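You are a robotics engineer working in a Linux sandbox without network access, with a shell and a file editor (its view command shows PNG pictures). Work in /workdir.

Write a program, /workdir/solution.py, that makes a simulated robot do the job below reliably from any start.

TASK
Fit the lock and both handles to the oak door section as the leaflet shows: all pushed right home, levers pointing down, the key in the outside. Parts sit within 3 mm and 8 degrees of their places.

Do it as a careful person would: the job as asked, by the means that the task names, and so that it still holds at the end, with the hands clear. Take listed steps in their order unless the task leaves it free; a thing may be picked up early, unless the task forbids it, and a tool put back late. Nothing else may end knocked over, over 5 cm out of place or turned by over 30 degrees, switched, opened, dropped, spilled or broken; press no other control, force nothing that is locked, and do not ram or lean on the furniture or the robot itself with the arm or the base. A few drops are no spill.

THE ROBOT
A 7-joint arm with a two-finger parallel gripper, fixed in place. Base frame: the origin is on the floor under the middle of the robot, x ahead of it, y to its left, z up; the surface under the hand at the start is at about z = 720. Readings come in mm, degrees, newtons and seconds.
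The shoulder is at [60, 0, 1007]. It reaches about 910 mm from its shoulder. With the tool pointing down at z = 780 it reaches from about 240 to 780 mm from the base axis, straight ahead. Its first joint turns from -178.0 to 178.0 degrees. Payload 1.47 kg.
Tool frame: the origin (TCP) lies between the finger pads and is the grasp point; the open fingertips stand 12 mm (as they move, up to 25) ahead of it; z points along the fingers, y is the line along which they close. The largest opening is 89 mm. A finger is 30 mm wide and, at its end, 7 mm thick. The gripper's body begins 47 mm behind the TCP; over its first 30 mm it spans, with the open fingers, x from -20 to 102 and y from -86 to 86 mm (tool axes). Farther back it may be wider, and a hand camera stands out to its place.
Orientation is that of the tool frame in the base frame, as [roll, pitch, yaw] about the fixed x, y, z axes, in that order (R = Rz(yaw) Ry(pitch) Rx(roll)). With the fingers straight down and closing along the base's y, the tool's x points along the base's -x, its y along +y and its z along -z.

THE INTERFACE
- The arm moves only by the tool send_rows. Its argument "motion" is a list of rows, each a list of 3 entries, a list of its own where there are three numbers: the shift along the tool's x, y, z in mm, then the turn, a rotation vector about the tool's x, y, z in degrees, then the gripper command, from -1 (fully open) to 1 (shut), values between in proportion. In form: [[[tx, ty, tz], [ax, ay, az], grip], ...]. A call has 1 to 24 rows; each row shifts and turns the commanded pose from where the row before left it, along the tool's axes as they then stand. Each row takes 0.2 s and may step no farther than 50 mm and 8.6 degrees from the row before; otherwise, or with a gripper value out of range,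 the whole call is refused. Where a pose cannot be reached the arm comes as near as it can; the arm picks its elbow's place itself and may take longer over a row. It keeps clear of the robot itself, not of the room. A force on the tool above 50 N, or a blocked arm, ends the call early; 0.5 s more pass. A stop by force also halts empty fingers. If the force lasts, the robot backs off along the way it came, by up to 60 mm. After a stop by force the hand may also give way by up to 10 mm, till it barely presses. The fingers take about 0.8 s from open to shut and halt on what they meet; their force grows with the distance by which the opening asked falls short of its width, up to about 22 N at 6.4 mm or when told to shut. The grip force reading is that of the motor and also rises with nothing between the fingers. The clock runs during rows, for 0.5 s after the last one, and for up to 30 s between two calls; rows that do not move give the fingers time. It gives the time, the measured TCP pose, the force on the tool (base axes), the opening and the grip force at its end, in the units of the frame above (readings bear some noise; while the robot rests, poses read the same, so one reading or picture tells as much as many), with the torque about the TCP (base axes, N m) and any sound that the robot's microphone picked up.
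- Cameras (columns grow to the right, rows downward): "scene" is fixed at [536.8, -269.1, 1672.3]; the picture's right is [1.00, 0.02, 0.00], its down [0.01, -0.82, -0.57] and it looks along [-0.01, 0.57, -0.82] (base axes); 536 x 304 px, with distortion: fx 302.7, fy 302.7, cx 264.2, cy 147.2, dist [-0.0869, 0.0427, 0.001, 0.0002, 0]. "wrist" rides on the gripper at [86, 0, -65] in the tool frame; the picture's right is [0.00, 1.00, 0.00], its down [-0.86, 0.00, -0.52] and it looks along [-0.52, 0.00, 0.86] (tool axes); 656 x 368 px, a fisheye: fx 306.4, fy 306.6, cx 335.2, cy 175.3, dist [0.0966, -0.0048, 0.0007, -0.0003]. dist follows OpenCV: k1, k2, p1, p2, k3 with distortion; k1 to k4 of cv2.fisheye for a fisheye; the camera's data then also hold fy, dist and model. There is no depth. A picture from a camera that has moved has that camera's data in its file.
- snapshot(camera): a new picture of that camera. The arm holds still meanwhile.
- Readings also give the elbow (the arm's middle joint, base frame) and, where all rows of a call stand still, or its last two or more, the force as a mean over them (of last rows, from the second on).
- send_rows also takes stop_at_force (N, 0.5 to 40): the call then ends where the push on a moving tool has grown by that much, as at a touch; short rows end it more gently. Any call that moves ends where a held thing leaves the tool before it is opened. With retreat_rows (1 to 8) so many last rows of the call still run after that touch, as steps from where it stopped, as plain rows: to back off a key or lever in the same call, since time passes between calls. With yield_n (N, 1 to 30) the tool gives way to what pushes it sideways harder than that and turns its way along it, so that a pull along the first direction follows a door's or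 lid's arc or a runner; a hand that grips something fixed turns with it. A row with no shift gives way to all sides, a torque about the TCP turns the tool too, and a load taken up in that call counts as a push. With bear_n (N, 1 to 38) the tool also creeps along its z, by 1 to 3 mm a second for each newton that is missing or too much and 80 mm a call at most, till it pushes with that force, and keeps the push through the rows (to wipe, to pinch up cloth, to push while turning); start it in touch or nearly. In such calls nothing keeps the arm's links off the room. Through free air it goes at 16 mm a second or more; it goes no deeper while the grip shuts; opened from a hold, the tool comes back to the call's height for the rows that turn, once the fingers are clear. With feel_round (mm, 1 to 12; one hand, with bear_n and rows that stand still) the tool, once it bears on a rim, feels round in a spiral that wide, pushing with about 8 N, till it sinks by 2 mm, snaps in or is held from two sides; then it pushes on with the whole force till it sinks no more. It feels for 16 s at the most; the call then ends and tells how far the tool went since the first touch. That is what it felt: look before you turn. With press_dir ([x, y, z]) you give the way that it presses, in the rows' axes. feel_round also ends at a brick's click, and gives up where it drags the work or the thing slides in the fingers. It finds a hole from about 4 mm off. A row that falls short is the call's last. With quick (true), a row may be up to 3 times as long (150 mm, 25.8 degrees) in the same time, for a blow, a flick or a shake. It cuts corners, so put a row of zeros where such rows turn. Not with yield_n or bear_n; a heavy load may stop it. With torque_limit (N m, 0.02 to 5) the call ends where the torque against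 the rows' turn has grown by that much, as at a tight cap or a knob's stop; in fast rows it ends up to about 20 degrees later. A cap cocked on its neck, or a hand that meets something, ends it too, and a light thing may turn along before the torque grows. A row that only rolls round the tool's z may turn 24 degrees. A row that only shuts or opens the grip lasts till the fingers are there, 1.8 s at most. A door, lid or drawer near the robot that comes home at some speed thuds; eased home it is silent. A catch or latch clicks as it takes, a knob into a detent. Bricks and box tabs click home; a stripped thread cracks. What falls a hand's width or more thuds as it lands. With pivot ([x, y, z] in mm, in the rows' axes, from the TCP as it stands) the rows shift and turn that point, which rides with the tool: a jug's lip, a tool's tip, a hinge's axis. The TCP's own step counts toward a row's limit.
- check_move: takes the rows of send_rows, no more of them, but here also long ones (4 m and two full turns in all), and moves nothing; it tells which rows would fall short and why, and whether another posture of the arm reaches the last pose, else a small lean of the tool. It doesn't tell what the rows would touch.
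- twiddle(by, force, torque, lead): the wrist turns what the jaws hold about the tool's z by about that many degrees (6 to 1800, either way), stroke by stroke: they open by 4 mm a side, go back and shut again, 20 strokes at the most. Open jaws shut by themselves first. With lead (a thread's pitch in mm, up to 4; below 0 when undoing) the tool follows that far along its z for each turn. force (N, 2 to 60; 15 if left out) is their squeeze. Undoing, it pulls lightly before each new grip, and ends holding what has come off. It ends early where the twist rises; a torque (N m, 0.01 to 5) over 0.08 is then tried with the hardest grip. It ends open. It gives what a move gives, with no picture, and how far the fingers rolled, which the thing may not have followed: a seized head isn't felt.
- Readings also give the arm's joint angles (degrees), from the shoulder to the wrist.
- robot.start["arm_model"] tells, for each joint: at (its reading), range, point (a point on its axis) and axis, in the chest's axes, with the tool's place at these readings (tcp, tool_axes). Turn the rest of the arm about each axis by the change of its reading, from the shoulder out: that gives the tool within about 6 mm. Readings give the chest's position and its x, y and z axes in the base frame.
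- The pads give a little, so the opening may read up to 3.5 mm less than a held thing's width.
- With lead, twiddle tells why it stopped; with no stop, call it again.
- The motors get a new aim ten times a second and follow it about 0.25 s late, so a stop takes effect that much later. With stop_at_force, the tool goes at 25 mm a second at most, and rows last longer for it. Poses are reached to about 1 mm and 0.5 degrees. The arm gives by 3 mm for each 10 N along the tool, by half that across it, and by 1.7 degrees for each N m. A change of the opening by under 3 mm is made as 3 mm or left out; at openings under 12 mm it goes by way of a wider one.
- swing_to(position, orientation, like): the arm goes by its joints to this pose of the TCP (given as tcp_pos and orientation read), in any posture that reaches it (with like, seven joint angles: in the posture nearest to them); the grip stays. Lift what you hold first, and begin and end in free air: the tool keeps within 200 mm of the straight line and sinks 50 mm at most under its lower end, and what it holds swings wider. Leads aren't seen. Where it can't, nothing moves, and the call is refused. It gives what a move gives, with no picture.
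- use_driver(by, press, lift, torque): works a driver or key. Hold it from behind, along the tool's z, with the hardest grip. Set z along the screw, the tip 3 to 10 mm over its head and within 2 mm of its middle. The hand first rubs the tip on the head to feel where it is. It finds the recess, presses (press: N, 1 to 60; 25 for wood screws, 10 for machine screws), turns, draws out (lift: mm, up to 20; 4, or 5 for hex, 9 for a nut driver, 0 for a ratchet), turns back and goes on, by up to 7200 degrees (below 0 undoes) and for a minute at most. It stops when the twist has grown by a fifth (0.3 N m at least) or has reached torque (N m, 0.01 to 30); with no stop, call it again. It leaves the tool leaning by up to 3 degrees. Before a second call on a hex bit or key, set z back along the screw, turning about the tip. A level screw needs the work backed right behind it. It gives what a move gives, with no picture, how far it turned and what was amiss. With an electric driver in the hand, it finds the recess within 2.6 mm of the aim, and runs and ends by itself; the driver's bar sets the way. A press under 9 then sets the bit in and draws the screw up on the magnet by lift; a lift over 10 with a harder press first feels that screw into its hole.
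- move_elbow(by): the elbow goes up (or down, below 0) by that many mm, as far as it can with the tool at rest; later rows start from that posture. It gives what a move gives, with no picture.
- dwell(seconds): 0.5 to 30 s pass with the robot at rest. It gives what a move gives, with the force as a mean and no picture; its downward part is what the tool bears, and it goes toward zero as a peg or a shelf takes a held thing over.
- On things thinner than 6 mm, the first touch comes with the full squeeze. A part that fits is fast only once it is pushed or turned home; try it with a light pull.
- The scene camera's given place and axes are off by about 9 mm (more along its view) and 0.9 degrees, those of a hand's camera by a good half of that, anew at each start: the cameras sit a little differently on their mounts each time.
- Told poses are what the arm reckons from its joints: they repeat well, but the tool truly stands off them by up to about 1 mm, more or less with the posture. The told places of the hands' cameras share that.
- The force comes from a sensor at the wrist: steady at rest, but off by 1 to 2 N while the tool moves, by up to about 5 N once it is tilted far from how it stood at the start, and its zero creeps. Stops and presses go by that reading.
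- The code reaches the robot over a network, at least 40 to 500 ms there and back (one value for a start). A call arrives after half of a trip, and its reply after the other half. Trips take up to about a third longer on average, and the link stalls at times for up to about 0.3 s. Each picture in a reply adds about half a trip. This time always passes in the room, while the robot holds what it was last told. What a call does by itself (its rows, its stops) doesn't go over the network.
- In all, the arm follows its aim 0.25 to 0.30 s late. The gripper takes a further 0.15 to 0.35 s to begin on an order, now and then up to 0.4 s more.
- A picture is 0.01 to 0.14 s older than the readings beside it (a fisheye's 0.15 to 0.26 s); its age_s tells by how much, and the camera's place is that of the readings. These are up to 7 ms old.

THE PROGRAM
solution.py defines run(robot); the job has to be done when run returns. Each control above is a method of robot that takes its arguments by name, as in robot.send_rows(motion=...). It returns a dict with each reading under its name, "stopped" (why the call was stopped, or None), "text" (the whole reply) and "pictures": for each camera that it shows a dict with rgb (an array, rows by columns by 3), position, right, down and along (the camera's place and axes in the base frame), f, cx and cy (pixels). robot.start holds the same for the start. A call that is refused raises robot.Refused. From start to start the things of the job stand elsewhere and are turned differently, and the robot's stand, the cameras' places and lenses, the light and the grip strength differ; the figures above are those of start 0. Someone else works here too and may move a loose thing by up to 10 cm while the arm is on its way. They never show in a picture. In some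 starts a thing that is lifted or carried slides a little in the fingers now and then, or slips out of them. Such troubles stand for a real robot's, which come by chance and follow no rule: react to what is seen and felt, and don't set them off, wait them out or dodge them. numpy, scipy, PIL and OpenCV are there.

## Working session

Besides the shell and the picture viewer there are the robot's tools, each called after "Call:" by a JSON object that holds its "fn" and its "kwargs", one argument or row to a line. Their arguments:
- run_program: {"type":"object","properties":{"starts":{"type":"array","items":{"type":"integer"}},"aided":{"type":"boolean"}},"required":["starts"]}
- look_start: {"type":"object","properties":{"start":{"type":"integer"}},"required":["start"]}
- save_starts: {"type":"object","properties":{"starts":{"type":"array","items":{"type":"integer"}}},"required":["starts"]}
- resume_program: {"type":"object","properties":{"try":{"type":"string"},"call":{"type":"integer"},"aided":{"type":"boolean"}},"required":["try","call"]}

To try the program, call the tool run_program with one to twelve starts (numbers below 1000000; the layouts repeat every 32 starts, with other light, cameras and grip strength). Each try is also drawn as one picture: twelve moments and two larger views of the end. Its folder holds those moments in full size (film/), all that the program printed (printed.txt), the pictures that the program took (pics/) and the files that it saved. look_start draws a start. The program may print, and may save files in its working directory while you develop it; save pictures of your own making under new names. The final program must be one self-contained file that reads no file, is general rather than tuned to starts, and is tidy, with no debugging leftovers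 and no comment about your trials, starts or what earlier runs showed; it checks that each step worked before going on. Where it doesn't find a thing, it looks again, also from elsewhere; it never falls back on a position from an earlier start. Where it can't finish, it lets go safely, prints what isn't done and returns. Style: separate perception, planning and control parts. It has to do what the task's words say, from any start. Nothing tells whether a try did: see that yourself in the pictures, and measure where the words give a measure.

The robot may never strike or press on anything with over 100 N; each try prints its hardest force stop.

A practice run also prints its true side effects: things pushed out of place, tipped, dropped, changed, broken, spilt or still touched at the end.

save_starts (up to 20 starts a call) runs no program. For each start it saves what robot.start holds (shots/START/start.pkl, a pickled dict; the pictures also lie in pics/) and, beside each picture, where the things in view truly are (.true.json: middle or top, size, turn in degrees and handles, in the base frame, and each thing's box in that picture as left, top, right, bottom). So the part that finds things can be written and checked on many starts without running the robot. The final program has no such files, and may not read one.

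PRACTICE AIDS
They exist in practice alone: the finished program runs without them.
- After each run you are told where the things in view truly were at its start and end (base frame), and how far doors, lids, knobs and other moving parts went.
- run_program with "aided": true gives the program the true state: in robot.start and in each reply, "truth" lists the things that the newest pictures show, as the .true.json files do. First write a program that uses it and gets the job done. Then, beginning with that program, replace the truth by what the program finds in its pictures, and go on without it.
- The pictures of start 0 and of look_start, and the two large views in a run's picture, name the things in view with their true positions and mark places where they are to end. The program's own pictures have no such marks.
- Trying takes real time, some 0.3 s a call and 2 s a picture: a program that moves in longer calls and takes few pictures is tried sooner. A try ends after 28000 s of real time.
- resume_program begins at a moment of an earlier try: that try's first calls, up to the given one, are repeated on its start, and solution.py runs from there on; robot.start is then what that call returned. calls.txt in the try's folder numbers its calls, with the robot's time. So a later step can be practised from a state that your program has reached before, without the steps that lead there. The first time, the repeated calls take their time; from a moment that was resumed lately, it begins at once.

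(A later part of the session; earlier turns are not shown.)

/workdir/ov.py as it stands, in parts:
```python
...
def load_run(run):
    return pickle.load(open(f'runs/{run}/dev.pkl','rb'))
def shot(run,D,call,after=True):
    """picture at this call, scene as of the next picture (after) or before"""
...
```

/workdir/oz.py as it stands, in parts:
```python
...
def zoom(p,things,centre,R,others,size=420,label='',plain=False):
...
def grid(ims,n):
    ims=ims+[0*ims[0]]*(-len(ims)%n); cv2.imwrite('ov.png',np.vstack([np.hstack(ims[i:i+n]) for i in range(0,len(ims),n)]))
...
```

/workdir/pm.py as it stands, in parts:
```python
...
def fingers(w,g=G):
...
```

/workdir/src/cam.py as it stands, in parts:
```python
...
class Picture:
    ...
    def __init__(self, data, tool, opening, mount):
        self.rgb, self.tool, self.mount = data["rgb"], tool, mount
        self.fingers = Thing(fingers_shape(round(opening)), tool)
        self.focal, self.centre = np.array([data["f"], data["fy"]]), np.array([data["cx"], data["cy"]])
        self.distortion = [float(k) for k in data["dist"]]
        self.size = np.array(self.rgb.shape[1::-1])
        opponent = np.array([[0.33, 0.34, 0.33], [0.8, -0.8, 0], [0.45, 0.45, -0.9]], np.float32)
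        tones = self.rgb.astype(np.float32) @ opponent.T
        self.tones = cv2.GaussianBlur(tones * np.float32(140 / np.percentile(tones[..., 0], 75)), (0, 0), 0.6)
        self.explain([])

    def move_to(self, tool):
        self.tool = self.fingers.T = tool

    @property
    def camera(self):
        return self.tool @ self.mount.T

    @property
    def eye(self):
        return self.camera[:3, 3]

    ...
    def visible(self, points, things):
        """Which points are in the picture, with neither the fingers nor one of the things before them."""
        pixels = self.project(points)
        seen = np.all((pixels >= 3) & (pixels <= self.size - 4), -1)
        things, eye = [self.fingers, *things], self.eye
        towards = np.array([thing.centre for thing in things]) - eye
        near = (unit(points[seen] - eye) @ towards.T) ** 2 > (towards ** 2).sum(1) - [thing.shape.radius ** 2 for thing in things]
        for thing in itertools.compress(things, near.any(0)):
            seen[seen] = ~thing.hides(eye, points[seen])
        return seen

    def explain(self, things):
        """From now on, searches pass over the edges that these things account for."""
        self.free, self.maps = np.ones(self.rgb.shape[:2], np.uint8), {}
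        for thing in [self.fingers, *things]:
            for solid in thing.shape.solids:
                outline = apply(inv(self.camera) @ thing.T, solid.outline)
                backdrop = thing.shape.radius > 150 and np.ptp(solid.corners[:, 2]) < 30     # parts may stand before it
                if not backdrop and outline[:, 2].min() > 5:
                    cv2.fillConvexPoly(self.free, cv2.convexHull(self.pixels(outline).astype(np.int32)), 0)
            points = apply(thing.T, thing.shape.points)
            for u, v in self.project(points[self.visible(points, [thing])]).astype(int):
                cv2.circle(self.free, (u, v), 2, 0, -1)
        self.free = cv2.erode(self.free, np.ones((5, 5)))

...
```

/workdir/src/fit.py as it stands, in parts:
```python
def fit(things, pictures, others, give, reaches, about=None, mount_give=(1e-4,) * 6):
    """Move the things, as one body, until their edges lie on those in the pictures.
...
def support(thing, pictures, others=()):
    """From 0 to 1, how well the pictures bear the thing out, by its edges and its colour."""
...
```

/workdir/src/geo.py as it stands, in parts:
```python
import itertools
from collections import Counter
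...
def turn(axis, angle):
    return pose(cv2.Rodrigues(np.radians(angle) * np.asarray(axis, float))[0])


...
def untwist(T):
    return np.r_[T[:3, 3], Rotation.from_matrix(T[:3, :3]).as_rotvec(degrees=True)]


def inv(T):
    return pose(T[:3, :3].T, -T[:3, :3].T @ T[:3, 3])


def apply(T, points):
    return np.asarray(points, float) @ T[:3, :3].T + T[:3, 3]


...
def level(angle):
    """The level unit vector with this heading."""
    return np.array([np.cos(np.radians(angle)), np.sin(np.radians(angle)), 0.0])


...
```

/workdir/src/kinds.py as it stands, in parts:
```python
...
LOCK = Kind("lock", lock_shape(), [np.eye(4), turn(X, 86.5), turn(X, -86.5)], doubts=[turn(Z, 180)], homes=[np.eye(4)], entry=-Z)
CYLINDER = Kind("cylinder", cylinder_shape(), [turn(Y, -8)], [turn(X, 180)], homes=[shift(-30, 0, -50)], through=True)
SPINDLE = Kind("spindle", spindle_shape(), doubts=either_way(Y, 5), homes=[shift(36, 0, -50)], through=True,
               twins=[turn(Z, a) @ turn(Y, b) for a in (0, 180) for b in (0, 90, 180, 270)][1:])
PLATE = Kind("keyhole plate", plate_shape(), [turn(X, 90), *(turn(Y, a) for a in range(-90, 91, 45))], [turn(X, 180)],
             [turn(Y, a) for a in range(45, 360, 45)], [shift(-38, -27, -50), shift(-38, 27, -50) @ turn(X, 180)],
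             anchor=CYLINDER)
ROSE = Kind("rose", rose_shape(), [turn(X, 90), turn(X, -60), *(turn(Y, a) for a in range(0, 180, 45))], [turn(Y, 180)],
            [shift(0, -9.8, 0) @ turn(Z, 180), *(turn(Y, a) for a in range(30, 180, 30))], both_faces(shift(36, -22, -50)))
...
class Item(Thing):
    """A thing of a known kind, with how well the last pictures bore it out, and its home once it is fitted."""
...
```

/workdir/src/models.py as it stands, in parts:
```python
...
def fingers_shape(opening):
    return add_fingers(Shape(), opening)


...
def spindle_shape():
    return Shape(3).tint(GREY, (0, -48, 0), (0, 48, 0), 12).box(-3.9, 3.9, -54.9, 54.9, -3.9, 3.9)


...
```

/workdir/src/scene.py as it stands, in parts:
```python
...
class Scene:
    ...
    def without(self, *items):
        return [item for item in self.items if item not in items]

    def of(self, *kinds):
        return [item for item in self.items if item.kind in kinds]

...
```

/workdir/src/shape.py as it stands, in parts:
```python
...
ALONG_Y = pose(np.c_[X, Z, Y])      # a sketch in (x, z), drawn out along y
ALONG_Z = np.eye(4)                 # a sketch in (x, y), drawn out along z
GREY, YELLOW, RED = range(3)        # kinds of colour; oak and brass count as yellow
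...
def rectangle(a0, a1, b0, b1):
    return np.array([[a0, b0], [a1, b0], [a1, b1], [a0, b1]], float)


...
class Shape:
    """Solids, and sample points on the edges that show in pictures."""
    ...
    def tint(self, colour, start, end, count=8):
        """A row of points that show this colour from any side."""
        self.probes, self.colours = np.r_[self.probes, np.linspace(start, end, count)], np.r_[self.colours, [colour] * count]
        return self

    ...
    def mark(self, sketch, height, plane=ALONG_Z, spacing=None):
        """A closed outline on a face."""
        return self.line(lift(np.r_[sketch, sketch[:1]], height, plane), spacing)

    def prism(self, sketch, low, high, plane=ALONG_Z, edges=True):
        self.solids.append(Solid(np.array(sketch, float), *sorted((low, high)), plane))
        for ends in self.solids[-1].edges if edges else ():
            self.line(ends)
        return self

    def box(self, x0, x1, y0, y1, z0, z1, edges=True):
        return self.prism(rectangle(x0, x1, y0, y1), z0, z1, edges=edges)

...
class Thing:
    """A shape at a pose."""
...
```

```bash
cd /workdir && ls shots/0 shots/0/* | head -20; grep -v "reg \|confirm" runs/023_start0/log.txt | head -150 | cut -c1-220
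```

```text
shots/0/start.pkl

shots/0:
pics
start.pkl

shots/0/pics:
000_scene.json
000_scene.png
000_scene.true.json
000_wrist.json
000_wrist.png
000_wrist.true.json
[33] == lock at [101. 320.  51.] clock 0 cpu 1 wall 0
[43]  review 3 lock b 0.59 d1.3/0 leafle 0.51 d3.7/0 keyhol 0.61 d1.7/3 lock 0.58 d1.4/0 0s
[43]  plan HOME0 c1.2 take 1/-35 0.0 leave 0/7 1.2 sh11 0s
[56]  held 0.57 w22.0 [-0.3 -0.2 -0.6  0.   0.1 -0.2] err [-0.4 -0.9 -1.2] 0.1s
[56]  picked F [-0.4 -0.1 -4.5]
[56]  carry HOME0 c1.2 take - leave 0/7 1.2 sh10
[58]  held 0.60 w22.0 [ 0.  -0.1  0.1  0.  -0.1  0.2] err [-0.4 -1.8 -0.9] 0.1s
[59]   lead 78.0 -> 78.1 F [-0.5  0.2 -4.5] off [0.1 0.5 0.2]
[60]  held 0.59 w22.0 [ 0.   0.   0.1  0.  -0.  -0. ] err [-0.8 -1.1 -0.9] 0.1s
[63]   lead 10.0 -> 65.4 F [-0.9  0.1 -4.7] off [-0.3  0.2  0. ]
[64]   lead 67.9 -> 68.9 F [-0.4 -0.1 -4.7] off [-0.3  0.2  0. ]
[65]  held 0.60 w21.5 [-0.  -0.  -0.1  0.  -0.  -0. ] err [-0.6 -1.2 -0.3] 0.1s
[67]   lead 56.9 -> 67.5 F [-0.9 -0.8 -3. ] off [-0.1  0.7  0. ]
[69]  held 0.61 w22.0 [ 0.1  0.   0.2  0.  -0.   0.1] err [-1.1 -1.7 -0.1] 0.1s
[71]   lead 58.0 -> 65.7 F [-0.6  0.1 -4.5] off [-0.6 -0.5  0.1]
[72]   lead 68.2 -> 69.6 F [-0.5 -0.1 -4.6] off [-0.6 -0.5  0.1]
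[73]  held 0.59 w22.0 [-0.  0. -0.  0.  0. -0.] err [-1.4 -1.6 -0.6] 0.1s
[74]   lead 69.6 -> 68.7 F [-0.4  0.2 -4.7] off [-0.2 -0.9  0. ]
[75]   lead 57.6 -> 66.7 F [-1.6  0.7 -3.3] off [-0.2 -0.9  0. ]
[77]  held 0.59 w21.5 [ 0.2 -0.1  0.3  0.  -0.2 -0.1] err [-0.6 -1.2 -0.6] 0.1s
[81]   lead 10.0 -> 8.9 F [-0.4 -0.  -4.5] off [-0.7 -0.3 -0.2]
[85]  push lock 10
[98]  inspect 2  PROUD [] 0s
[98] == cylinder at [  20. -366.   31.] clock 255 cpu 4 wall 105
[107]  review 3 cylind 0.62 d0.3/0 keyhol 0.53 d0.2/3 cylind 0.64 d0.5/1 spindl 0.65 d2.7/8 key 0.71 d1.7/2 0s
[107]  plan HOME0 c2.3 take 1/-47 0.5 leave 0/-78 1.5 sh12 3s
[120]  held 0.64 w32.8 [-0.1  0.5 -0.6  0.1  0.2 -0. ] err [-0.  -0.   0.7] 0.1s
[120]  picked F [-0.1  0.  -2. ]
[120]  carry HOME0 c1.6 take - leave 0/-78 1.6 sh11
[123]  held 0.64 w32.8 [-0.   0.3 -0.1  0.2 -0.7  0.1] err [-0.1 -0.   0.9] 0.1s
[124]   lead 59.0 -> 59.0 F [-0.1 -0.  -2.1] off [-0.5  0.3  0.3]
[125]  held 0.60 w32.8 [-0.1  0.   0.1  0.3  0.6  0.3] err [-0.2  0.  -0.2] 0.1s
[127]   lead 47.0 -> 47.9 F [-0.3  0.3 -2.1] off [-0.1  0.4 -0.3]
[129]   lead 11.0 -> 11.1 F [-0.2  0.2 -2. ] off [-0.1  0.4 -0.3]
[133]  push cylinder 10
[145]  inspect 2  PROUD [] 0s
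[145] == spindle at [  95. -350.   26.] clock 364 cpu 8 wall 194
[153]  review 3 cylind 0.48 d0.8/0 spindl 0.52 d3.4/12 0s
[153]  plan HOME0 c2.0 take 25/-52 0.0 leave 0/-80 1.7 sh39 1s
[167]  held 0.38 w8.0 [ 0.2  0.3  0.4 -0.3 -0.  -0.6] err [-0.3  1.8 -2.4] 0.1s
[167]  picked F [-0.5  0.  -0.7]
[167]  carry HOME0 c1.8 take - leave 0/-79 1.8 sh39
[169]  held 0.38 w8.0 [ 0.4 -0.1  0.3 -0.1  0.  -0.3] err [-1.4  0.8 -2.3] 0.1s
[170]   lead 81.0 -> 80.7 F [-0.3 -0.  -0.8] off [-0.5  0.4 -0.1]
[171]  held 0.35 w8.0 [ 0.1 -0.1  0.3  0.1  0.  -0.1] err [-0.9  1.5 -1.7] 0.1s
[174]   lead 39.0 -> 60.1 F [-0.1 -1.1 -0.9] off [ 0.   0.2 -0. ]
[176]  held 0.25 w8.0 [-0.  -0.1  0.1 -0.2 -0.  -0.1] err [-0.9  0.7 -1.4] 0.1s
[178]   lead 50.5 -> 60.3 F [ 0.4 -0.9 -0.9] off [-0.7  0.1  0.7]
[180]  held 0.24 w8.0 [-0.1 -0.1  0.2 -0.3 -0.   0. ] err [-0.2  1.5 -1.3] 0.1s
[182]   lead 50.5 -> 60.7 F [-0.1 -0.9 -0.4] off [0.6 0.3 0.7]
[184]  held 0.24 w8.0 [-0.  -0.2  0.2 -0.4 -0.   0. ] err [-0.4  0.8 -1.1] 0.1s
[186]   lead 51.0 -> 59.3 F [ 1.  -0.7 -0.8] off [ 0.4  0.6 -0.9]
[188]  held 0.26 w8.0 [-0.  -0.2  0.2 -0.5 -0.   0. ] err [ 0.4  0.6 -1.4] 0.1s
[190]   lead 49.6 -> 60.5 F [-0.2 -0.6 -0.5] off [ 1.6 -0.  -0.7]
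[192]  held 0.25 w8.0 [ 0.  -0.2  0.2 -0.5  0.   0. ] err [ 0.2  1.  -1.2] 0.1s
[194]   lead 50.8 -> 60.9 F [-0.5 -0.8 -0.4] off [ 1.7  0.2 -0.1]
[196]  held 0.29 w8.0 [ 0.1 -0.1  0.1 -0.7 -0.   0. ] err [-0.2  0.4 -0.5] 0.1s
[198]   lead 51.3 -> 61.2 F [-0.2 -0.8 -0.7] off [ 0.3  0.2 -0.3]
[200]  held 0.30 w8.0 [ 0.  -0.1  0.1 -0.4 -0.   0. ] err [-0.   0.2 -0.8] 0.1s
[202]   lead 51.6 -> 60.8 F [ 0.  -0.8 -0.7] off [ 0.7 -0.  -0.2]
[204]  held 0.31 w8.0 [-0.  -0.5  0.   0.3 -0.  -0.1] err [ 0.5  0.3 -0.7] 0.1s
[206]   lead 51.2 -> 61.8 F [-0.1 -0.7 -0.7] off [ 1.4  0.3 -0.4]
[208]  held 0.30 w8.0 [ 0.   0.1  0.2 -0.4 -0.   0. ] err [ 0.  -0.1  0.1] 0.1s
[210]   lead 52.2 -> 61.4 F [ 0.6 -0.7 -1.1] off [0.4 0.  1.5]
[211]   lead 63.9 -> 62.7 F [ 2.3  1.6 -2.9] off [0.4 0.  1.5]
[212]  held 0.28 w8.0 [-0.1 -0.5 -0.1  0.5  0.  -0.1] err [ 0.8 -0.6 -0.7] 0.1s
[213]   lead 62.7 -> 63.6 F [ 0.1  0.2 -2.1] off [1.5 0.2 1.1]
[214]   lead 50.7 -> 62.0 F [ 0.1 -0.8 -0.7] off [1.5 0.2 1.1]
[216]  held 0.28 w8.0 [ 0.1  0.3  0.2 -0.5 -0.   0.1] err [ 0.2 -0.2 -0.1] 0.1s
[219]   lead 39.0 -> 38.9 F [-0.6 -0.1 -3. ] off [ 1.6  0.1 -2. ]
[223]  push spindle 10
[237]  inspect 2  PROUD [] 0s
[237] == keyhole plate at [ 69. 230.  33.] clock 540 cpu 12 wall 366
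[245]  review 3 lock b 0.59 d0.7/0 keyhol 0.55 d0.8/1 0s
[245]  plan HOME0 c1.8 take 1/-119 0.0 leave 0/-78 1.8 sh3 2s
[259]  held 0.57 w49.5 [-0.2  0.5 -0.1 -0.2 -0.2 -0.1] err [-0.4  0.7 -0.2] 0.1s
[259]  picked F [-0.5 -0.2 -0.9]
[259]  carry HOME0 c2.0 take - leave 1/-78 2.0 sh3
[262]  held 0.56 w49.5 [-0.1 -0.3  0.2 -0.6 -1.9  0. ] err [-0.1 -0.9 -0.3] 0.1s
[262]   anchor [ 0.1 -0.  -0.1]
[263]   lead 14.6 -> 14.7 F [-0.4 -0.1 -0.6] off [-0.3  0.  -1.1]
[264]  held 0.57 w49.5 [-0.1  0.6 -0.2 -0.9 -0.9 -0. ] err [-1.6  0.5 -0.8] 0.1s
[264]   anchor [ 0.1  0.  -0.1]
[267]    stop: None F [-0.3 -0.3 -0.3] ['heard: thud']
[270]  push keyhole plate 10
[282]  inspect 2 keyhol0 0.18 [ -0.8 -19.2   0.5   5.9  -0.    2.1] PROUD ['keyhole plate'] 0s
[282]  push keyhole plate 12
[293]  inspect 2 keyhol0 0.19 [ -0.4 -18.5   0.1   6.8   0.2   1.7] PROUD ['keyhole plate'] 0s
[293]  push keyhole plate 25
[304]  inspect 2 keyhol0 0.20 [  0.2 -18.3   0.1   7.    0.2   1.3] PROUD ['keyhole plate'] 0s
[304]  push keyhole plate 38
[315]  inspect 2 keyhol0 0.17 [ -0.5 -18.7   0.4   6.4   0.2   1.6] PROUD ['keyhole plate'] 0s
[315] == keyhole plate at [  -5. -282.   33.] clock 723 cpu 17 wall 497
[322]  review 3 cylind 0.55 d1.4/0 keyhol 0.54 d0.9/1 key 0.73 d0.6/1 0s
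[322]  plan HOME1 c1.8 take 1/126 0.0 leave 0/93 1.8 sh3 1s
[334]  held 0.61 w49.5 [ 0.1 -0.9  0.1 -0.2 -0.4  0.4] err [ 0.7 -0.5  0.7] 0.1s
[334]  picked F [-0.4 -0.2 -1. ]
[334]  carry HOME1 c1.9 take - leave 1/92 1.9 sh3
[336]  held 0.61 w49.5 [0.  0.4 0.2 0.6 0.8 0.2] err [ 0.8  0.3 -0.4] 0.1s
[336]   anchor [0.2 0.  0. ]
[337]   lead 14.6 -> 14.5 F [-0.2  0.1 -0.9] off [ 0.8 -0.2 -0.2]
[338]  held 0.55 w49.5 [ 0.1 -0.1  0.1 -0.2  0.3  0. ] err [0.9 0.4 0.1] 0.1s
[338]   anchor [0.2 0.  0. ]
[344]  push keyhole plate 10
[356]  inspect 2 keyhol1 0.48 [ 0.4 -1.4  0.7  5.4 -1.4  1.3] PROUD ['keyhole plate'] 0s
[356]  push keyhole plate 12
[366]  inspect 2 keyhol1 0.48 [ 0.1 -1.4  0.7  5.7 -1.3  1.1] PROUD ['keyhole plate'] 0s
[366]  push keyhole plate 25
[376]  inspect 2 keyhol1 0.48 [ 0.4 -1.2  0.9  5.4 -1.4  1.3] PROUD [] 0s
[376] == rose at [-42. -90.  26.] clock 853 cpu 21 wall 602
[384]  review 3 lever 0.44 d2.2/1 rose 0.15 d0.8/7 GONE 0s
[391]  review 6 cylind 0.64 d0.5/0 key 0.67 d2.1/3 lever 0.47 d1.0/1 0s
[391]  found rose 0.64 [-61. -49.  10.] 4s
[391] SETBACK something is not where it was
[391] == rose at [-34.  90.  28.] clock 898 cpu 27 wall 634
[399]  review 3 lever 0.30 d4.0/5 rose 0.52 d3.4/3 0s
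[399]  plan HOME1 c2.4 take 19/151 0.0 leave 18/94 1.8 sh4 2s
[411]  held 0.61 w50.5 [-0.   0.3 -0.2 -0.2  0.4 -0.2] err [-0.3 -0.2  0.1] 0.1s
[411]  picked F [ 0.1 -0.2 -1. ]
[411]  carry HOME1 c1.8 take - leave 18/95 1.7 sh3
[413]  held 0.58 w50.5 [ 0.1 -0.1 -0.1 -0.1 -0.1  0. ] err [ 0.3 -0.1  0.9] 0.1s
[414]   lead 37.0 -> 36.9 F [-0.  -0.1 -1. ] off [ 0.2 -0.4 -0.3]
[415]  held 0.61 w50.5 [ 0.  -0.   0.2  0.6  0.2  0.1] err [-0.4  0.4  0.2] 0.1s
[418]   lead 3.0 -> 3.1 F [ 0.  -0.3 -1.2] off [0.3 0.2 0. ]
[422]  push rose 10
[434]  inspect 2 keyhol1 0.49 [ 0.3 -1.3  1.2  6.5 -1.6  1.5] rose1 0.65 [-0.1  0.1  0.2 -1.5 -0.  -0.1] PROUD ['keyhole plate'] 0s
[434]  push keyhole plate 12
[446]  inspect 2 keyhol1 0.48 [ 0.2 -1.2  0.9  5.4 -1.6  1.8] rose1 0.63 [-0.1 -0.1  0.4 -1.7 -0.3 -0.6] PROUD [] 0s
[446] == rose at [-61. -49.  10.] clock 1019 cpu 31 wall 716
[455]  review 3 lever 0.43 d0.6/1 rose 0.65 d1.2/3 0s
[455]  plan NONE 3s
[455] SETBACK there is no way to take the rose
[455] == rose at [-61. -50.  11.] clock 1047 cpu 35 wall 734
[465]  review 3 rose 0.60 d0.7/1 0s
[465]  plan NONE 3s
[465] SETBACK there is no way to take the rose
[465] == rose at [-61. -49.  11.] clock 1083 cpu 39 wall 755
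[475]  review 3 rose 0.58 d0.7/2 0s
[475]  plan NONE 3s
[475] SETBACK there is no way to take the rose
[475] == rose at [-61. -49.  11.] clock 1118 cpu 43 wall 776
[485]  review 3 lever 0.47 d0.4/1 rose 0.67 d0.7/1 0s
[485]  plan NONE 3s
[485] SETBACK there is no way to take the rose
[485] == rose at [-61. -49.  11.] clock 1154 cpu 47 wall 797
[495]  review 3 rose 0.62 d1.1/4 0s
[495]  plan NONE 3s
[495] SETBACK there is no way to take the rose
[495] == rose at [-61. -50.  11.] clock 1190 cpu 51 wall 818
[505]  review 3 lever 0.45 d0.4/0 rose 0.64 d1.6/1 0s
```

View /workdir/runs/023_start0/film.png

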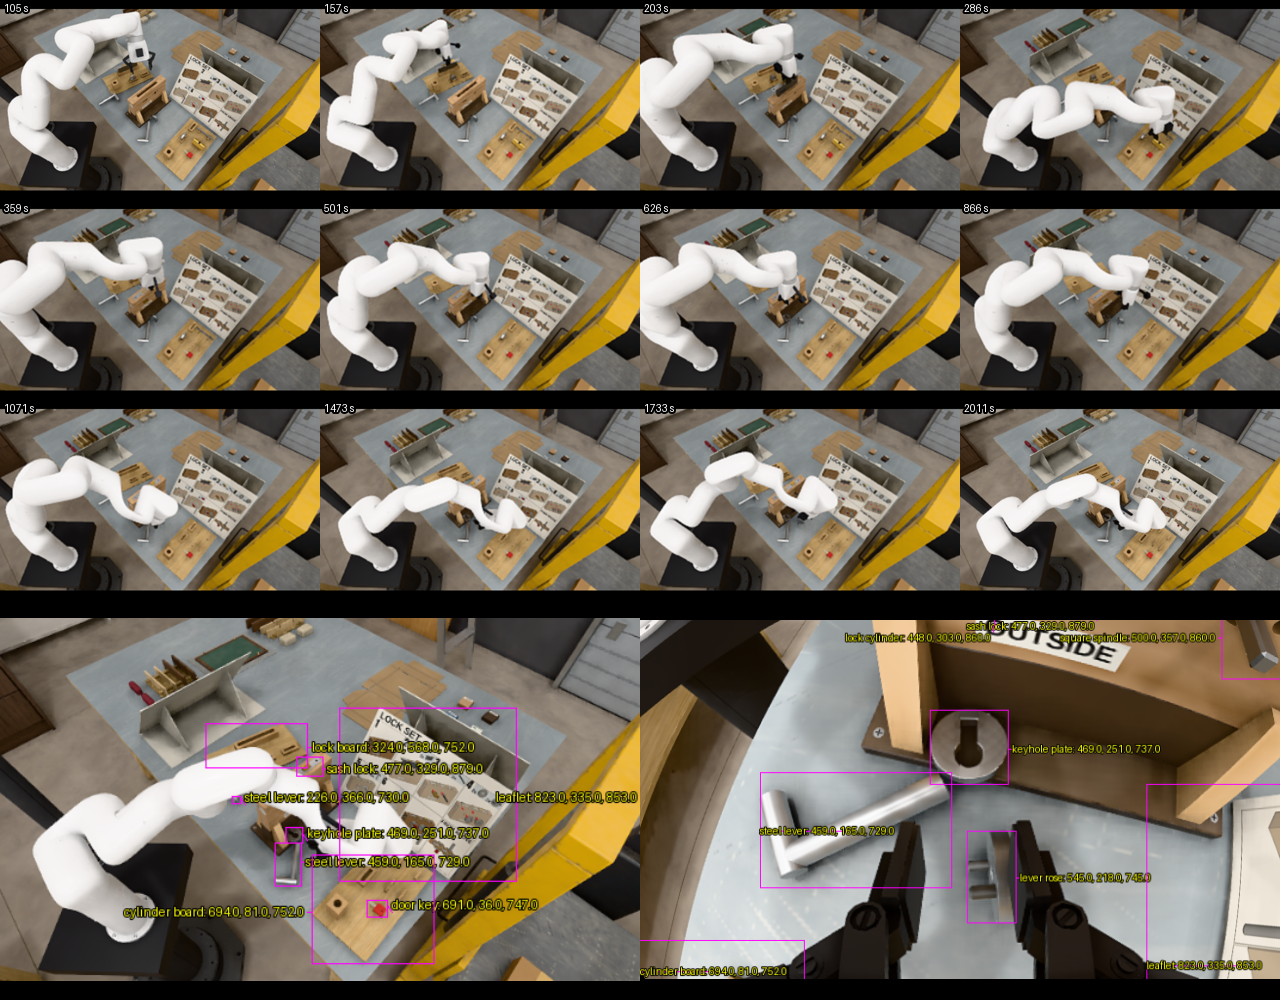

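```bash
cd /workdir && export OMP_NUM_THREADS=1 && sed -n '/^\[259\]/,/^\[282\]/p' runs/023_start0/log.txt | cut -c1-200; sed -n '228,240p' runs/023_start0/calls.txt | cut -c1-200; python3 oz.py 023_start0 PLATE 259 262 264 size=430 cols=3 both=1 door=1 R=45
```

```text
[259]  held 0.57 w49.5 [-0.2  0.5 -0.1 -0.2 -0.2 -0.1] err [-0.4  0.7 -0.2] 0.1s
[259]  picked F [-0.5 -0.2 -0.9]
[259]  carry HOME0 c2.0 take - leave 1/-78 2.0 sh3
[262]  held 0.56 w49.5 [-0.1 -0.3  0.2 -0.6 -1.9  0. ] err [-0.1 -0.9 -0.3] 0.1s
[262]   reg [ 0.3 -0.1  1. ]
[262]   anchor [ 0.1 -0.  -0.1]
[263]   lead 14.6 -> 14.7 F [-0.4 -0.1 -0.6] off [-0.3  0.  -1.1]
[264]  held 0.57 w49.5 [-0.1  0.6 -0.2 -0.9 -0.9 -0. ] err [-1.6  0.5 -0.8] 0.1s
[264]   reg [ 0.4 -0.3  0.5]
[264]   anchor [ 0.1  0.  -0.1]
[267]    stop: None F [-0.3 -0.3 -0.3] ['heard: thud']
[270]  push keyhole plate 10
[274]   reg [-0.1 -0.2  0.7]
[282]   reg [ 0.2 -0.4  0.4]
228 518.0 s send_rows
229 523.5 s send_rows
230 529.1 s send_rows
231 530.0 s send_rows
232 531.6 s send_rows
233 533.5 s send_rows
234 535.9 s send_rows
235 536.0 s snapshot
236 540.3 s send_rows
237 540.5 s snapshot
238 546.4 s send_rows
239 549.1 s send_rows
240 549.2 s snapshot
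```

View /workdir/ov.png

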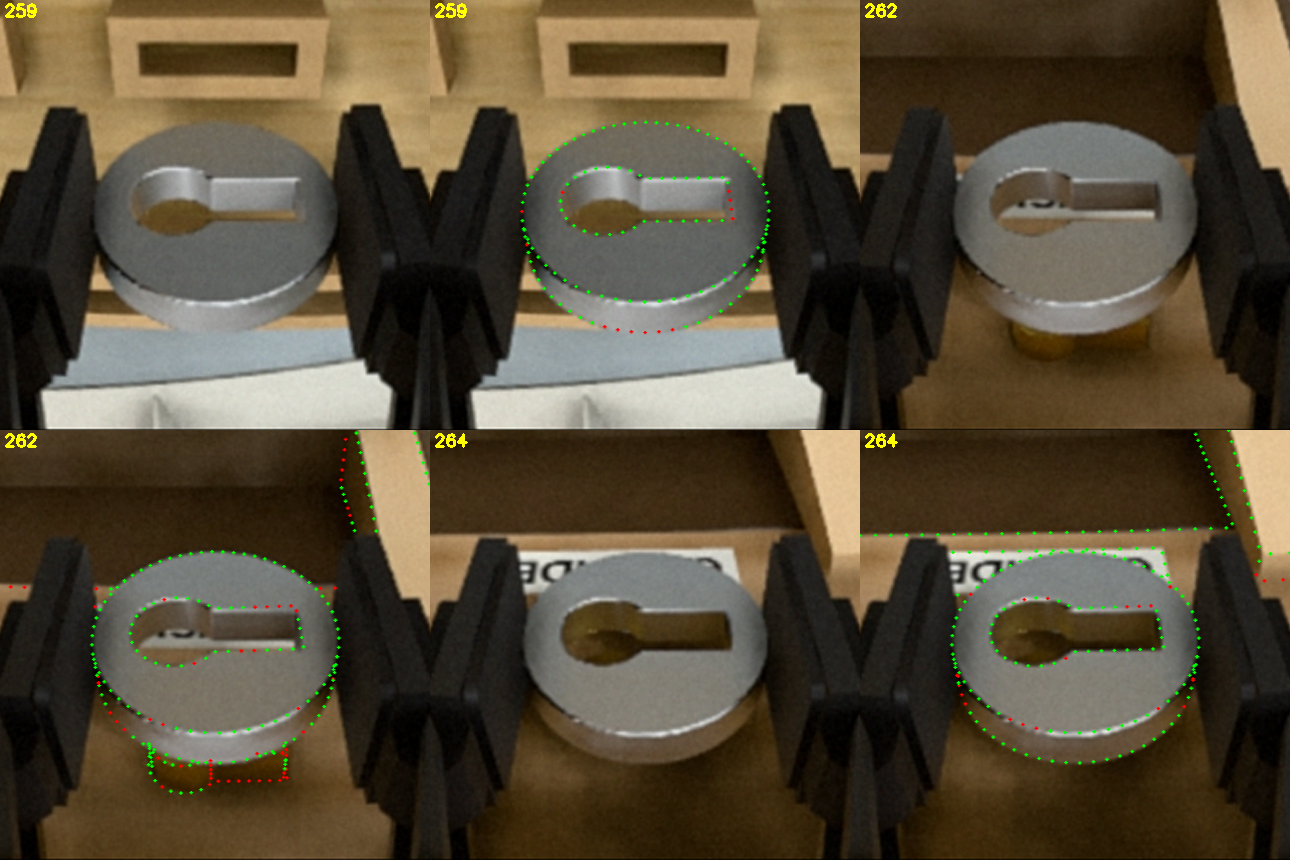

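```bash
cd /workdir && export OMP_NUM_THREADS=1 && python3 - <<'E'
from ov import *
D=load_run('023_start0'); print([s['call'] for s in D['shots'] if s['call']<450])
ax=level(45); ay=level(135)
last=None
for s in D['shots']:
    if s['call']>450: break
    o={t['name']:t for t in s['truth'] if t['name'] in('lock cylinder','square spindle')}
    r={k:(round((np.array(t['centre'])-(477.4,328.5,910))@ax,1),round((np.array(t['centre'])-(477.4,328.5,910))@ay,1),t['centre'][2]) for k,t in o.items()}
    if r!=last and s['call']>125: print(s['call'],r)
    last=r
print(D['shots'][-1]['truth'][0])
E
python3 oz.py 023_start0 CYLINDER 143 145 280 282 354 356 size=430 cols=3 door=1 R=75
```

```text
[37, 39, 43, 48, 50, 52, 56, 58, 60, 65, 69, 73, 77, 89, 96, 98, 101, 104, 107, 112, 114, 116, 120, 123, 125, 137, 143, 145, 147, 150, 153, 159, 161, 163, 167, 169, 171, 176, 180, 184, 188, 192, 196, 200, 204, 208, 212, 216, 227, 235, 237, 240, 242, 245, 251, 253, 255, 259, 262, 264, 274, 280, 282, 284, 291, 293, 295, 302, 304, 306, 313, 315, 317, 319, 322, 326, 328, 330, 334, 336, 338, 348, 354, 356, 358, 364, 366, 368, 374, 376, 379, 381, 384, 387, 389, 391, 394, 397, 399, 403, 405, 407, 411, 413, 415, 426, 432, 434, 438, 444, 446, 449]
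137 {'square spindle': (np.float64(93.4), np.float64(-351.5), 747.0), 'lock cylinder': (np.float64(-37.4), np.float64(-11.4), 860.0)}
143 {'square spindle': (np.float64(93.4), np.float64(-351.5), 747.0), 'lock cylinder': (np.float64(-38.1), np.float64(2.1), 860.0)}
167 {'square spindle': (np.float64(94.8), np.float64(-351.5), 794.0), 'lock cylinder': (np.float64(-38.1), np.float64(2.1), 860.0)}
169 {'square spindle': (np.float64(36.8), np.float64(-106.8), 863.0), 'lock cylinder': (np.float64(-38.1), np.float64(2.1), 860.0)}
171 {'square spindle': (np.float64(36.1), np.float64(-82.1), 863.0), 'lock cylinder': (np.float64(-38.1), np.float64(2.1), 860.0)}
176 {'square spindle': (np.float64(36.1), np.float64(-63.7), 862.0), 'lock cylinder': (np.float64(-38.1), np.float64(2.1), 860.0)}
180 {'square spindle': (np.float64(34.7), np.float64(-63.7), 863.0), 'lock cylinder': (np.float64(-38.1), np.float64(2.1), 860.0)}
184 {'square spindle': (np.float64(36.1), np.float64(-63.7), 863.0), 'lock cylinder': (np.float64(-38.1), np.float64(2.1), 860.0)}
188 {'square spindle': (np.float64(35.4), np.float64(-61.6), 861.0), 'lock cylinder': (np.float64(-38.1), np.float64(2.1), 860.0)}
192 {'square spindle': (np.float64(37.5), np.float64(-63.7), 860.0), 'lock cylinder': (np.float64(-38.1), np.float64(2.1), 860.0)}
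196 {'square spindle': (np.float64(37.5), np.float64(-63.7), 861.0), 'lock cylinder': (np.float64(-38.1), np.float64(2.1), 860.0)}
200 {'square spindle': (np.float64(36.1), np.float64(-63.7), 861.0), 'lock cylinder': (np.float64(-38.1), np.float64(2.1), 860.0)}
208 {'square spindle': (np.float64(37.5), np.float64(-63.7), 860.0), 'lock cylinder': (np.float64(-38.1), np.float64(2.1), 860.0)}
212 {'square spindle': (np.float64(36.1), np.float64(-62.3), 862.0), 'lock cylinder': (np.float64(-38.1), np.float64(2.1), 860.0)}
216 {'square spindle': (np.float64(37.5), np.float64(-63.7), 862.0), 'lock cylinder': (np.float64(-38.1), np.float64(2.1), 860.0)}
227 {'square spindle': (np.float64(36.8), np.float64(-39.0), 859.0), 'lock cylinder': (np.float64(-38.1), np.float64(2.1), 860.0)}
235 {'square spindle': (np.float64(36.1), np.float64(4.2), 860.0), 'lock cylinder': (np.float64(-38.1), np.float64(2.1), 860.0)}
274 {'square spindle': (np.float64(36.1), np.float64(4.2), 860.0), 'lock cylinder': (np.float64(-38.1), np.float64(7.7), 860.0)}
348 {'square spindle': (np.float64(36.1), np.float64(4.2), 860.0), 'lock cylinder': (np.float64(-38.8), np.float64(2.8), 860.0)}
{'name': 'sash lock', 'centre': [477.0, 329.0, 879.0], 'size': [22.0, 190.0, 86.0], 'yaw': -45.0, 'tilt': 0, 'foot_top_z': [836.0, 922.0]}
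```

View /workdir/ov.png

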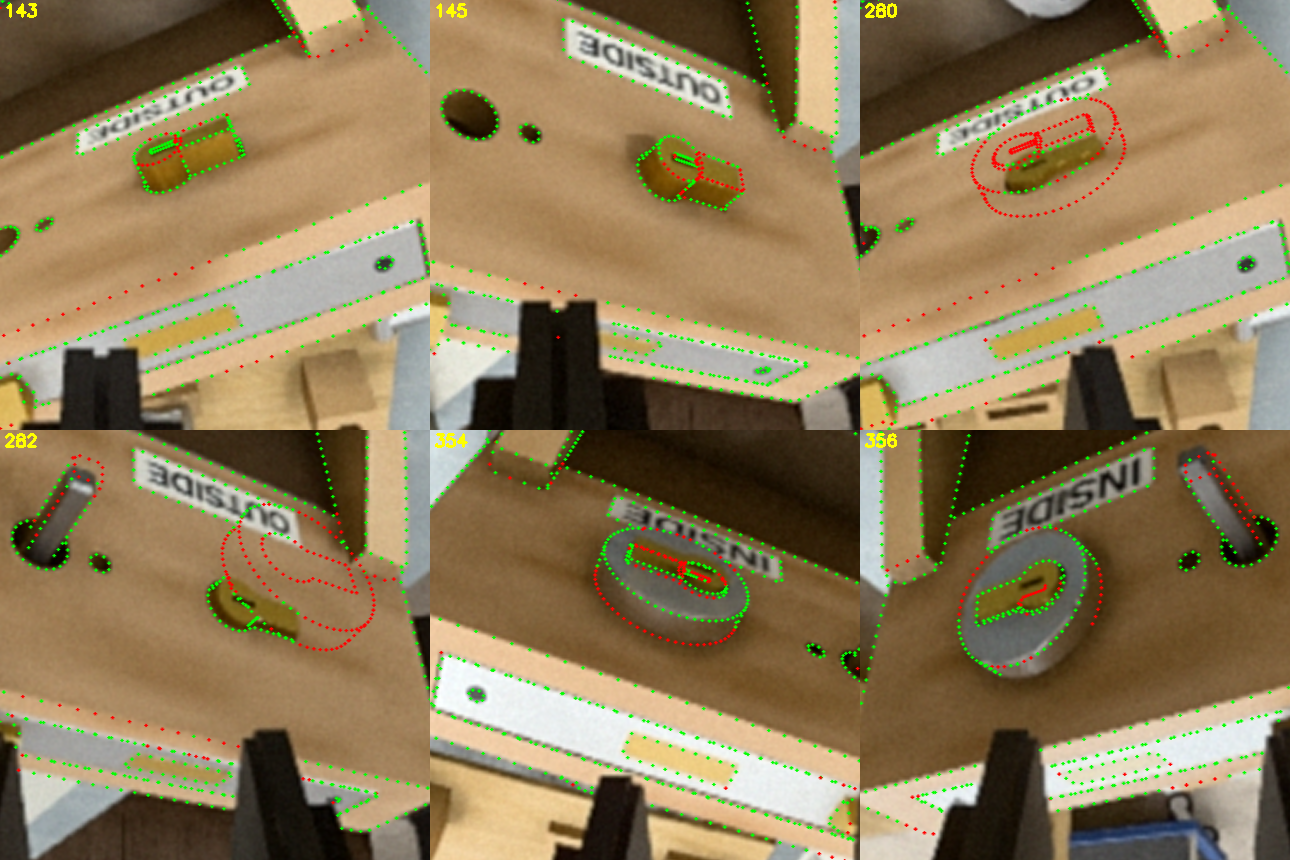

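```bash
cd /workdir && export OMP_NUM_THREADS=1 && python3 - <<'E'
from oz import *
run='023_start0'; D=load_run(run)
for t in D['shots'][17]['truth']+D['shots'][0]['truth']: print(t)
ims=[]
for c in (147,150,153,159,161,163,167,169):
    p,sc,part,s=shot(run,D,c)
    it=part if part is not None else sc.of(SPINDLE)[0]
    ends=[apply(it.T,(0,y,0)) for y in(-50,50)]
    e=min(ends,key=lambda e:np.linalg.norm(e-p.eye))
    ims.append(zoom(p,[it],e,16,[],320,c,True))
grid(ims,4)
E
```

```text
{'name': 'sash lock', 'centre': [478.0, 329.0, 879.0], 'size': [22.0, 190.0, 86.0], 'yaw': -45.0, 'tilt': 0, 'foot_top_z': [836.0, 922.0]}
{'name': 'square spindle', 'centre': [792.0, 146.0, 747.0], 'size': [110.0, 8.0, 8.0], 'yaw': -42.0, 'tilt': 0, 'foot_top_z': [743.0, 751.0]}
{'name': 'lock cylinder', 'centre': [750.0, 84.0, 751.0], 'size': [66.0, 33.0, 16.0], 'yaw': -42.0, 'tilt': 1, 'foot_top_z': [743.0, 760.0]}
{'name': 'keyhole plate', 'centre': [364.0, 540.0, 754.0], 'size': [10.0, 50.0, 50.0], 'yaw': -58.0, 'tilt': 0, 'foot_top_z': [729.0, 779.0]}
{'name': 'steel lever', 'centre': [226.0, 366.0, 730.0], 'size': [58.0, 19.0, 124.0], 'yaw': 128.0, 'tilt': 86, 'foot_top_z': [712.0, 749.0]}
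{'name': 'lever rose', 'centre': [510.0, 235.0, 745.0], 'size': [23.0, 50.0, 50.0], 'yaw': 64.0, 'tilt': 25, 'foot_top_z': [712.0, 778.0]}
{'name': 'keyhole plate', 'centre': [673.0, 125.0, 754.0], 'size': [10.0, 50.0, 50.0], 'yaw': -42.0, 'tilt': 0, 'foot_top_z': [729.0, 779.0]}
{'name': 'steel lever', 'centre': [459.0, 165.0, 729.0], 'size': [58.0, 19.0, 124.0], 'yaw': -4.0, 'tilt': 90, 'foot_top_z': [720.0, 739.0]}
{'name': 'door key', 'centre': [691.0, 36.0, 747.0], 'size': [52.0, 25.0, 8.0], 'yaw': -42.0, 'tilt': 0, 'foot_top_z': [743.0, 751.0]}
{'name': 'cylinder board', 'centre': [694.0, 81.0, 752.0], 'size': [180.0, 310.0, 65.0], 'yaw': -42.0, 'tilt': 0, 'foot_top_z': [720.0, 785.0]}
{'name': 'leaflet', 'centre': [823.0, 335.0, 853.0], 'size': [420.0, 193.0, 265.0], 'yaw': -45.0, 'tilt': 0, 'foot_top_z': [720.0, 985.0]}
{'name': 'sash lock', 'centre': [322.0, 627.0, 772.0], 'size': [22.0, 190.0, 86.0], 'yaw': -58.0, 'tilt': 0, 'foot_top_z': [729.0, 815.0]}
{'name': 'square spindle', 'centre': [792.0, 146.0, 747.0], 'size': [110.0, 8.0, 8.0], 'yaw': -42.0, 'tilt': 0, 'foot_top_z': [743.0, 751.0]}
{'name': 'lock cylinder', 'centre': [750.0, 84.0, 751.0], 'size': [66.0, 33.0, 16.0], 'yaw': -42.0, 'tilt': 1, 'foot_top_z': [743.0, 760.0]}
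{'name': 'keyhole plate', 'centre': [364.0, 541.0, 754.0], 'size': [10.0, 50.0, 50.0], 'yaw': -58.0, 'tilt': 0, 'foot_top_z': [729.0, 779.0]}
{'name': 'steel lever', 'centre': [226.0, 367.0, 730.0], 'size': [58.0, 19.0, 124.0], 'yaw': 128.0, 'tilt': 86, 'foot_top_z': [712.0, 749.0]}
{'name': 'lever rose', 'centre': [510.0, 235.0, 745.0], 'size': [23.0, 50.0, 50.0], 'yaw': 64.0, 'tilt': 25, 'foot_top_z': [712.0, 778.0]}
{'name': 'keyhole plate', 'centre': [673.0, 125.0, 754.0], 'size': [10.0, 50.0, 50.0], 'yaw': -42.0, 'tilt': 0, 'foot_top_z': [729.0, 779.0]}
{'name': 'steel lever', 'centre': [459.0, 165.0, 729.0], 'size': [58.0, 19.0, 124.0], 'yaw': -4.0, 'tilt': 90, 'foot_top_z': [720.0, 739.0]}
{'name': 'door key', 'centre': [691.0, 36.0, 747.0], 'size': [52.0, 25.0, 8.0], 'yaw': -42.0, 'tilt': 0, 'foot_top_z': [743.0, 751.0]}
{'name': 'lock board', 'centre': [323.0, 568.0, 752.0], 'size': [180.0, 310.0, 65.0], 'yaw': -58.0, 'tilt': 0, 'foot_top_z': [720.0, 785.0]}
{'name': 'leaflet', 'centre': [105.0, 743.0, 838.0], 'size': [420.0, 235.0, 236.0], 'yaw': -135.0, 'tilt': 0, 'foot_top_z': [720.0, 956.0]}
{'name': 'brown sample box lid flap', 'centre': [692.0, 756.0, 721.0], 'handles': [[684.0, 747.0, 721.0]], 'moves': 'turns', 'axis': [-0.71, 0.71, 0.0], 'pivot': [706.0, 769.0, 721.0], 'now': 0.0, 'shut_open': [90.0, 0.0]}
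```

View /workdir/ov.png

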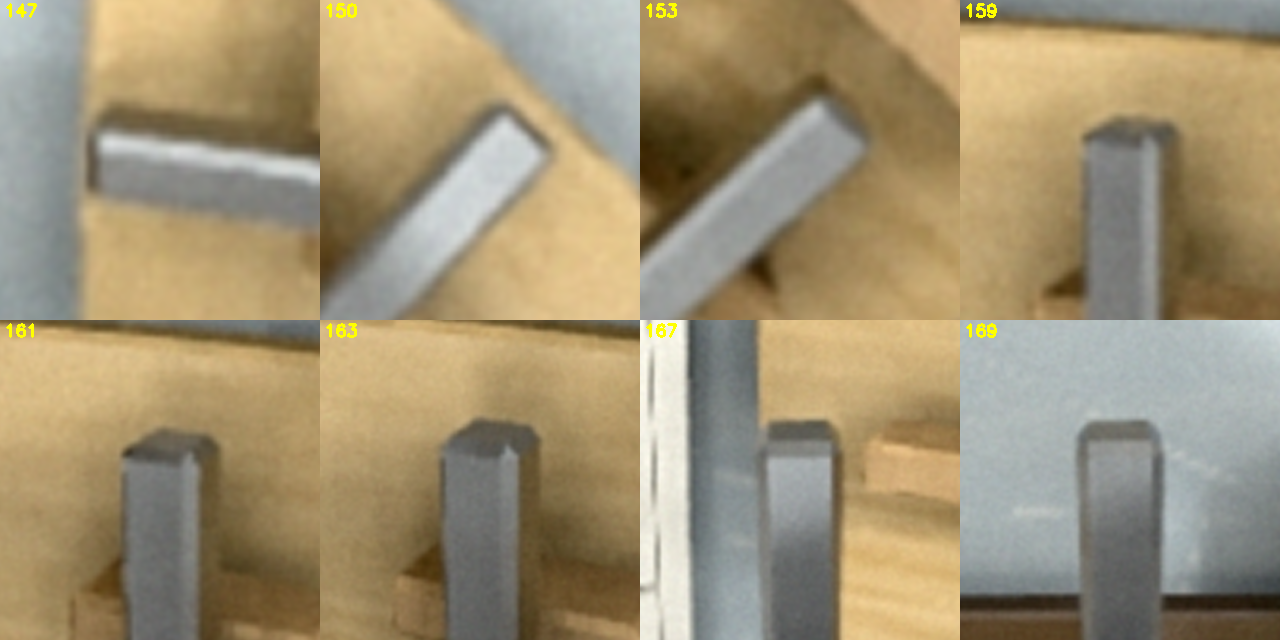

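```bash
cd /workdir && mkdir -p old && mv src/old_* src/x*.py old/ && git init -q 2>/dev/null; printf 'runs\nshots\npics\nv\n*.png\n*.pkl\n' > .gitignore; git add -A src *.py >/dev/null 2>&1; git -c user.name=a -c user.email=a@b commit -qm "first full program" ; python3 - <<'E'
import re
def sub(f,a,b,n=1):
    s=open(f'src/{f}.py').read(); assert s.count(a)>=1,(f,a); open(f'src/{f}.py','w').write(s.replace(a,b) if n==0 else s.replace(a,b,n))
sub('geo','import itertools','import copy\nimport itertools')
sub('models','''    return Shape(3).tint(GREY, (0, -48, 0), (0, 48, 0), 12).box(-3.9, 3.9, -54.9, 54.9, -3.9, 3.9)
''','''    shape = Shape(4).tint(GREY, (0, -48, 0), (0, 48, 0), 12)
    section = np.concatenate([np.array([[4, -3.2], [4, 3.2]]) @ turn(Z, angle)[:2, :2].T for angle in range(0, 360, 90)])
    shape.prism(section, -53.8, 53.8, ALONG_Y, edges=False).box(-2.9, 2.9, -54.9, 54.9, -2.9, 2.9, edges=False)
    for plane, side in itertools.product((ALONG_Z, ALONG_Z @ turn(Y, 90)), (-1, 1)):
        shape.mark(rectangle(-3.2, 3.2, -53.8, 53.8), side * 4, plane)
    for side in (-1, 1):
        shape.mark(rectangle(-2.9, 2.9, -2.9, 2.9), side * 54.9, ALONG_Y, 2)
    return shape
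''')
sub('cam','''        self.rgb, self.tool, self.mount = data["rgb"], tool, mount
        self.fingers = Thing(fingers_shape(round(opening)), tool)
''','''        self.rgb, self.tool, self.mount = data["rgb"], tool, mount
        self.blinds = [Thing(fingers_shape(round(opening)), tool)]
''')
sub('cam','''    def move_to(self, tool):
        self.tool = self.fingers.T = tool
''','''    def move_to(self, tool):
        self.tool, self.blinds = tool, [Thing(blind.shape, tool @ inv(self.tool) @ blind.T) for blind in self.blinds]

    def in_tool_frame(self, things):
        """The same picture with the tool at the origin; the things hide in it what they hid."""
        twin = copy.copy(self)
        twin.blinds = [*self.blinds, *things]
        twin.move_to(np.eye(4))
        return twin
''')
sub('cam','things, eye = [self.fingers, *things], self.eye','things, eye = [*self.blinds, *things], self.eye')
sub('cam','for thing in [self.fingers, *things]:','for thing in [*self.blinds, *things]:')
E
grep -n "fingers" src/cam.py src/scene.py src/fit.py; cat > t40.py <<'E'
from oz import *
run='023_start0'; D=load_run(run)
def tf(c):
    p,sc,part,s=shot(run,D,c); return p.in_tool_frame(sc.without(part) if part else []),part,s,p
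for kind,calls,grasp in ((PLATE,(259,262,264),255),(PLATE,(334,336,338),330),(ROSE,(411,413,415),407),(CYLINDER,(120,123,125),116),(SPINDLE,(167,169,171,176,180),163),(LOCK,(56,58,60),52)):
    V=[tf(c) for c in calls]; H0=inv(V[0][2]['T'])@V[0][1].T
    print(kind.name)
    give=(.7,.7,.7,1,3 if kind in(PLATE,ROSE,CYLINDER) else .3,1)
    for vs in [[v] for v in V]+[V]:
        it=Item(kind,H0); fit([it],[v[0] for v in vs],[],give,(5,3,2),H0)
        print(len(vs),untwist(inv(H0)@it.T),f'{support(it,[v[0] for v in vs]):.2f}')
E
export OMP_NUM_THREADS=1; python3 t40.py
```

```text
src/cam.py:21:        self.blinds = [Thing(fingers_shape(round(opening)), tool)]
src/cam.py:64:        """Which points are in the picture, with neither the fingers nor one of the things before them."""
keyhole plate
1 [ 0.    0.16 -0.15 -0.12 -0.31 -0.23] 0.57
1 [-0.08 -0.31  0.18 -0.46 -3.52  0.05] 0.56
1 [-0.08  0.62 -0.17 -1.68 -0.24 -0.43] 0.55
3 [-0.04 -0.09  0.09 -0.28 -1.22 -0.1 ] 0.61
keyhole plate
1 [ 0.   -0.11 -0.09  0.08 -0.6   0.59] 0.62
1 [0.02 0.48 0.28 0.56 0.88 0.4 ] 0.60
1 [0.08 0.34 0.25 0.42 0.62 0.33] 0.55
3 [0.01 0.24 0.16 0.23 0.03 0.38] 0.63
rose
1 [ 0.03  0.27 -0.15 -0.41  1.84 -0.3 ] 0.60
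1 [ 0.1  -0.05 -0.11 -0.16 -0.4   0.3 ] 0.59
1 [ 0.13 -0.01  0.02  0.37  1.53 -0.13] 0.61
3 [ 0.08  0.13 -0.11 -0.01  4.2  -0.02] 0.66
cylinder
1 [ 0.01  0.31 -0.24  0.16 -0.16 -0.01] 0.64
1 [-0.    0.37 -0.2   0.26 -0.83  0.07] 0.64
1 [-0.17  0.2   0.    0.43  0.22  0.46] 0.59
3 [ 0.01  0.36 -0.22  0.27 -0.42  0.03] 0.66
spindle
1 [ 0.02 -0.33  0.36  0.43 -0.03 -0.03] 0.38
1 [-0.9  -0.42  0.55  0.39  0.17  1.2 ] 0.38
1 [ 0.   -0.41  0.65  0.55 -0.01  0.1 ] 0.31
1 [-0.12 -0.59  0.33 -0.35  0.02  0.16] 0.26
1 [-0.1  -0.53  0.25 -0.36  0.02  0.11] 0.24
5 [-0.03 -0.87  1.36 -0.06 -0.03  0.09] 0.33
lock
1 [-0.07  0.02 -0.06  1.2  -0.    0.11] 0.59
1 [ 0.15 -0.05  0.39  1.61 -0.16  0.3 ] 0.62
1 [ 0.1  -0.11  0.3   0.78 -0.14  0.21] 0.60
3 [ 0.09 -0.05  0.31  1.46 -0.16  0.25] 0.64bash: git: command not found
```

```bash
cd /workdir && rm -f .gitignore && mkdir -p bak && cp -r src bak/src_a && export OMP_NUM_THREADS=1 && python3 - <<'E'
from oz import *
run='023_start0'; D=load_run(run); ims=[]
for c in (407,411,413):
    p,sc,part,s=shot(run,D,c)
    it=part if part is not None else min(sc.of(ROSE),key=lambda i:np.linalg.norm(i.centre-p.eye))
    ims+=[zoom(p,[it],it.centre,33,[],430,c,pl) for pl in (True,False)]
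grid([ims[k] for k in (0,2,4,1,3,5)],3)
E
```

```text
(no output)
```

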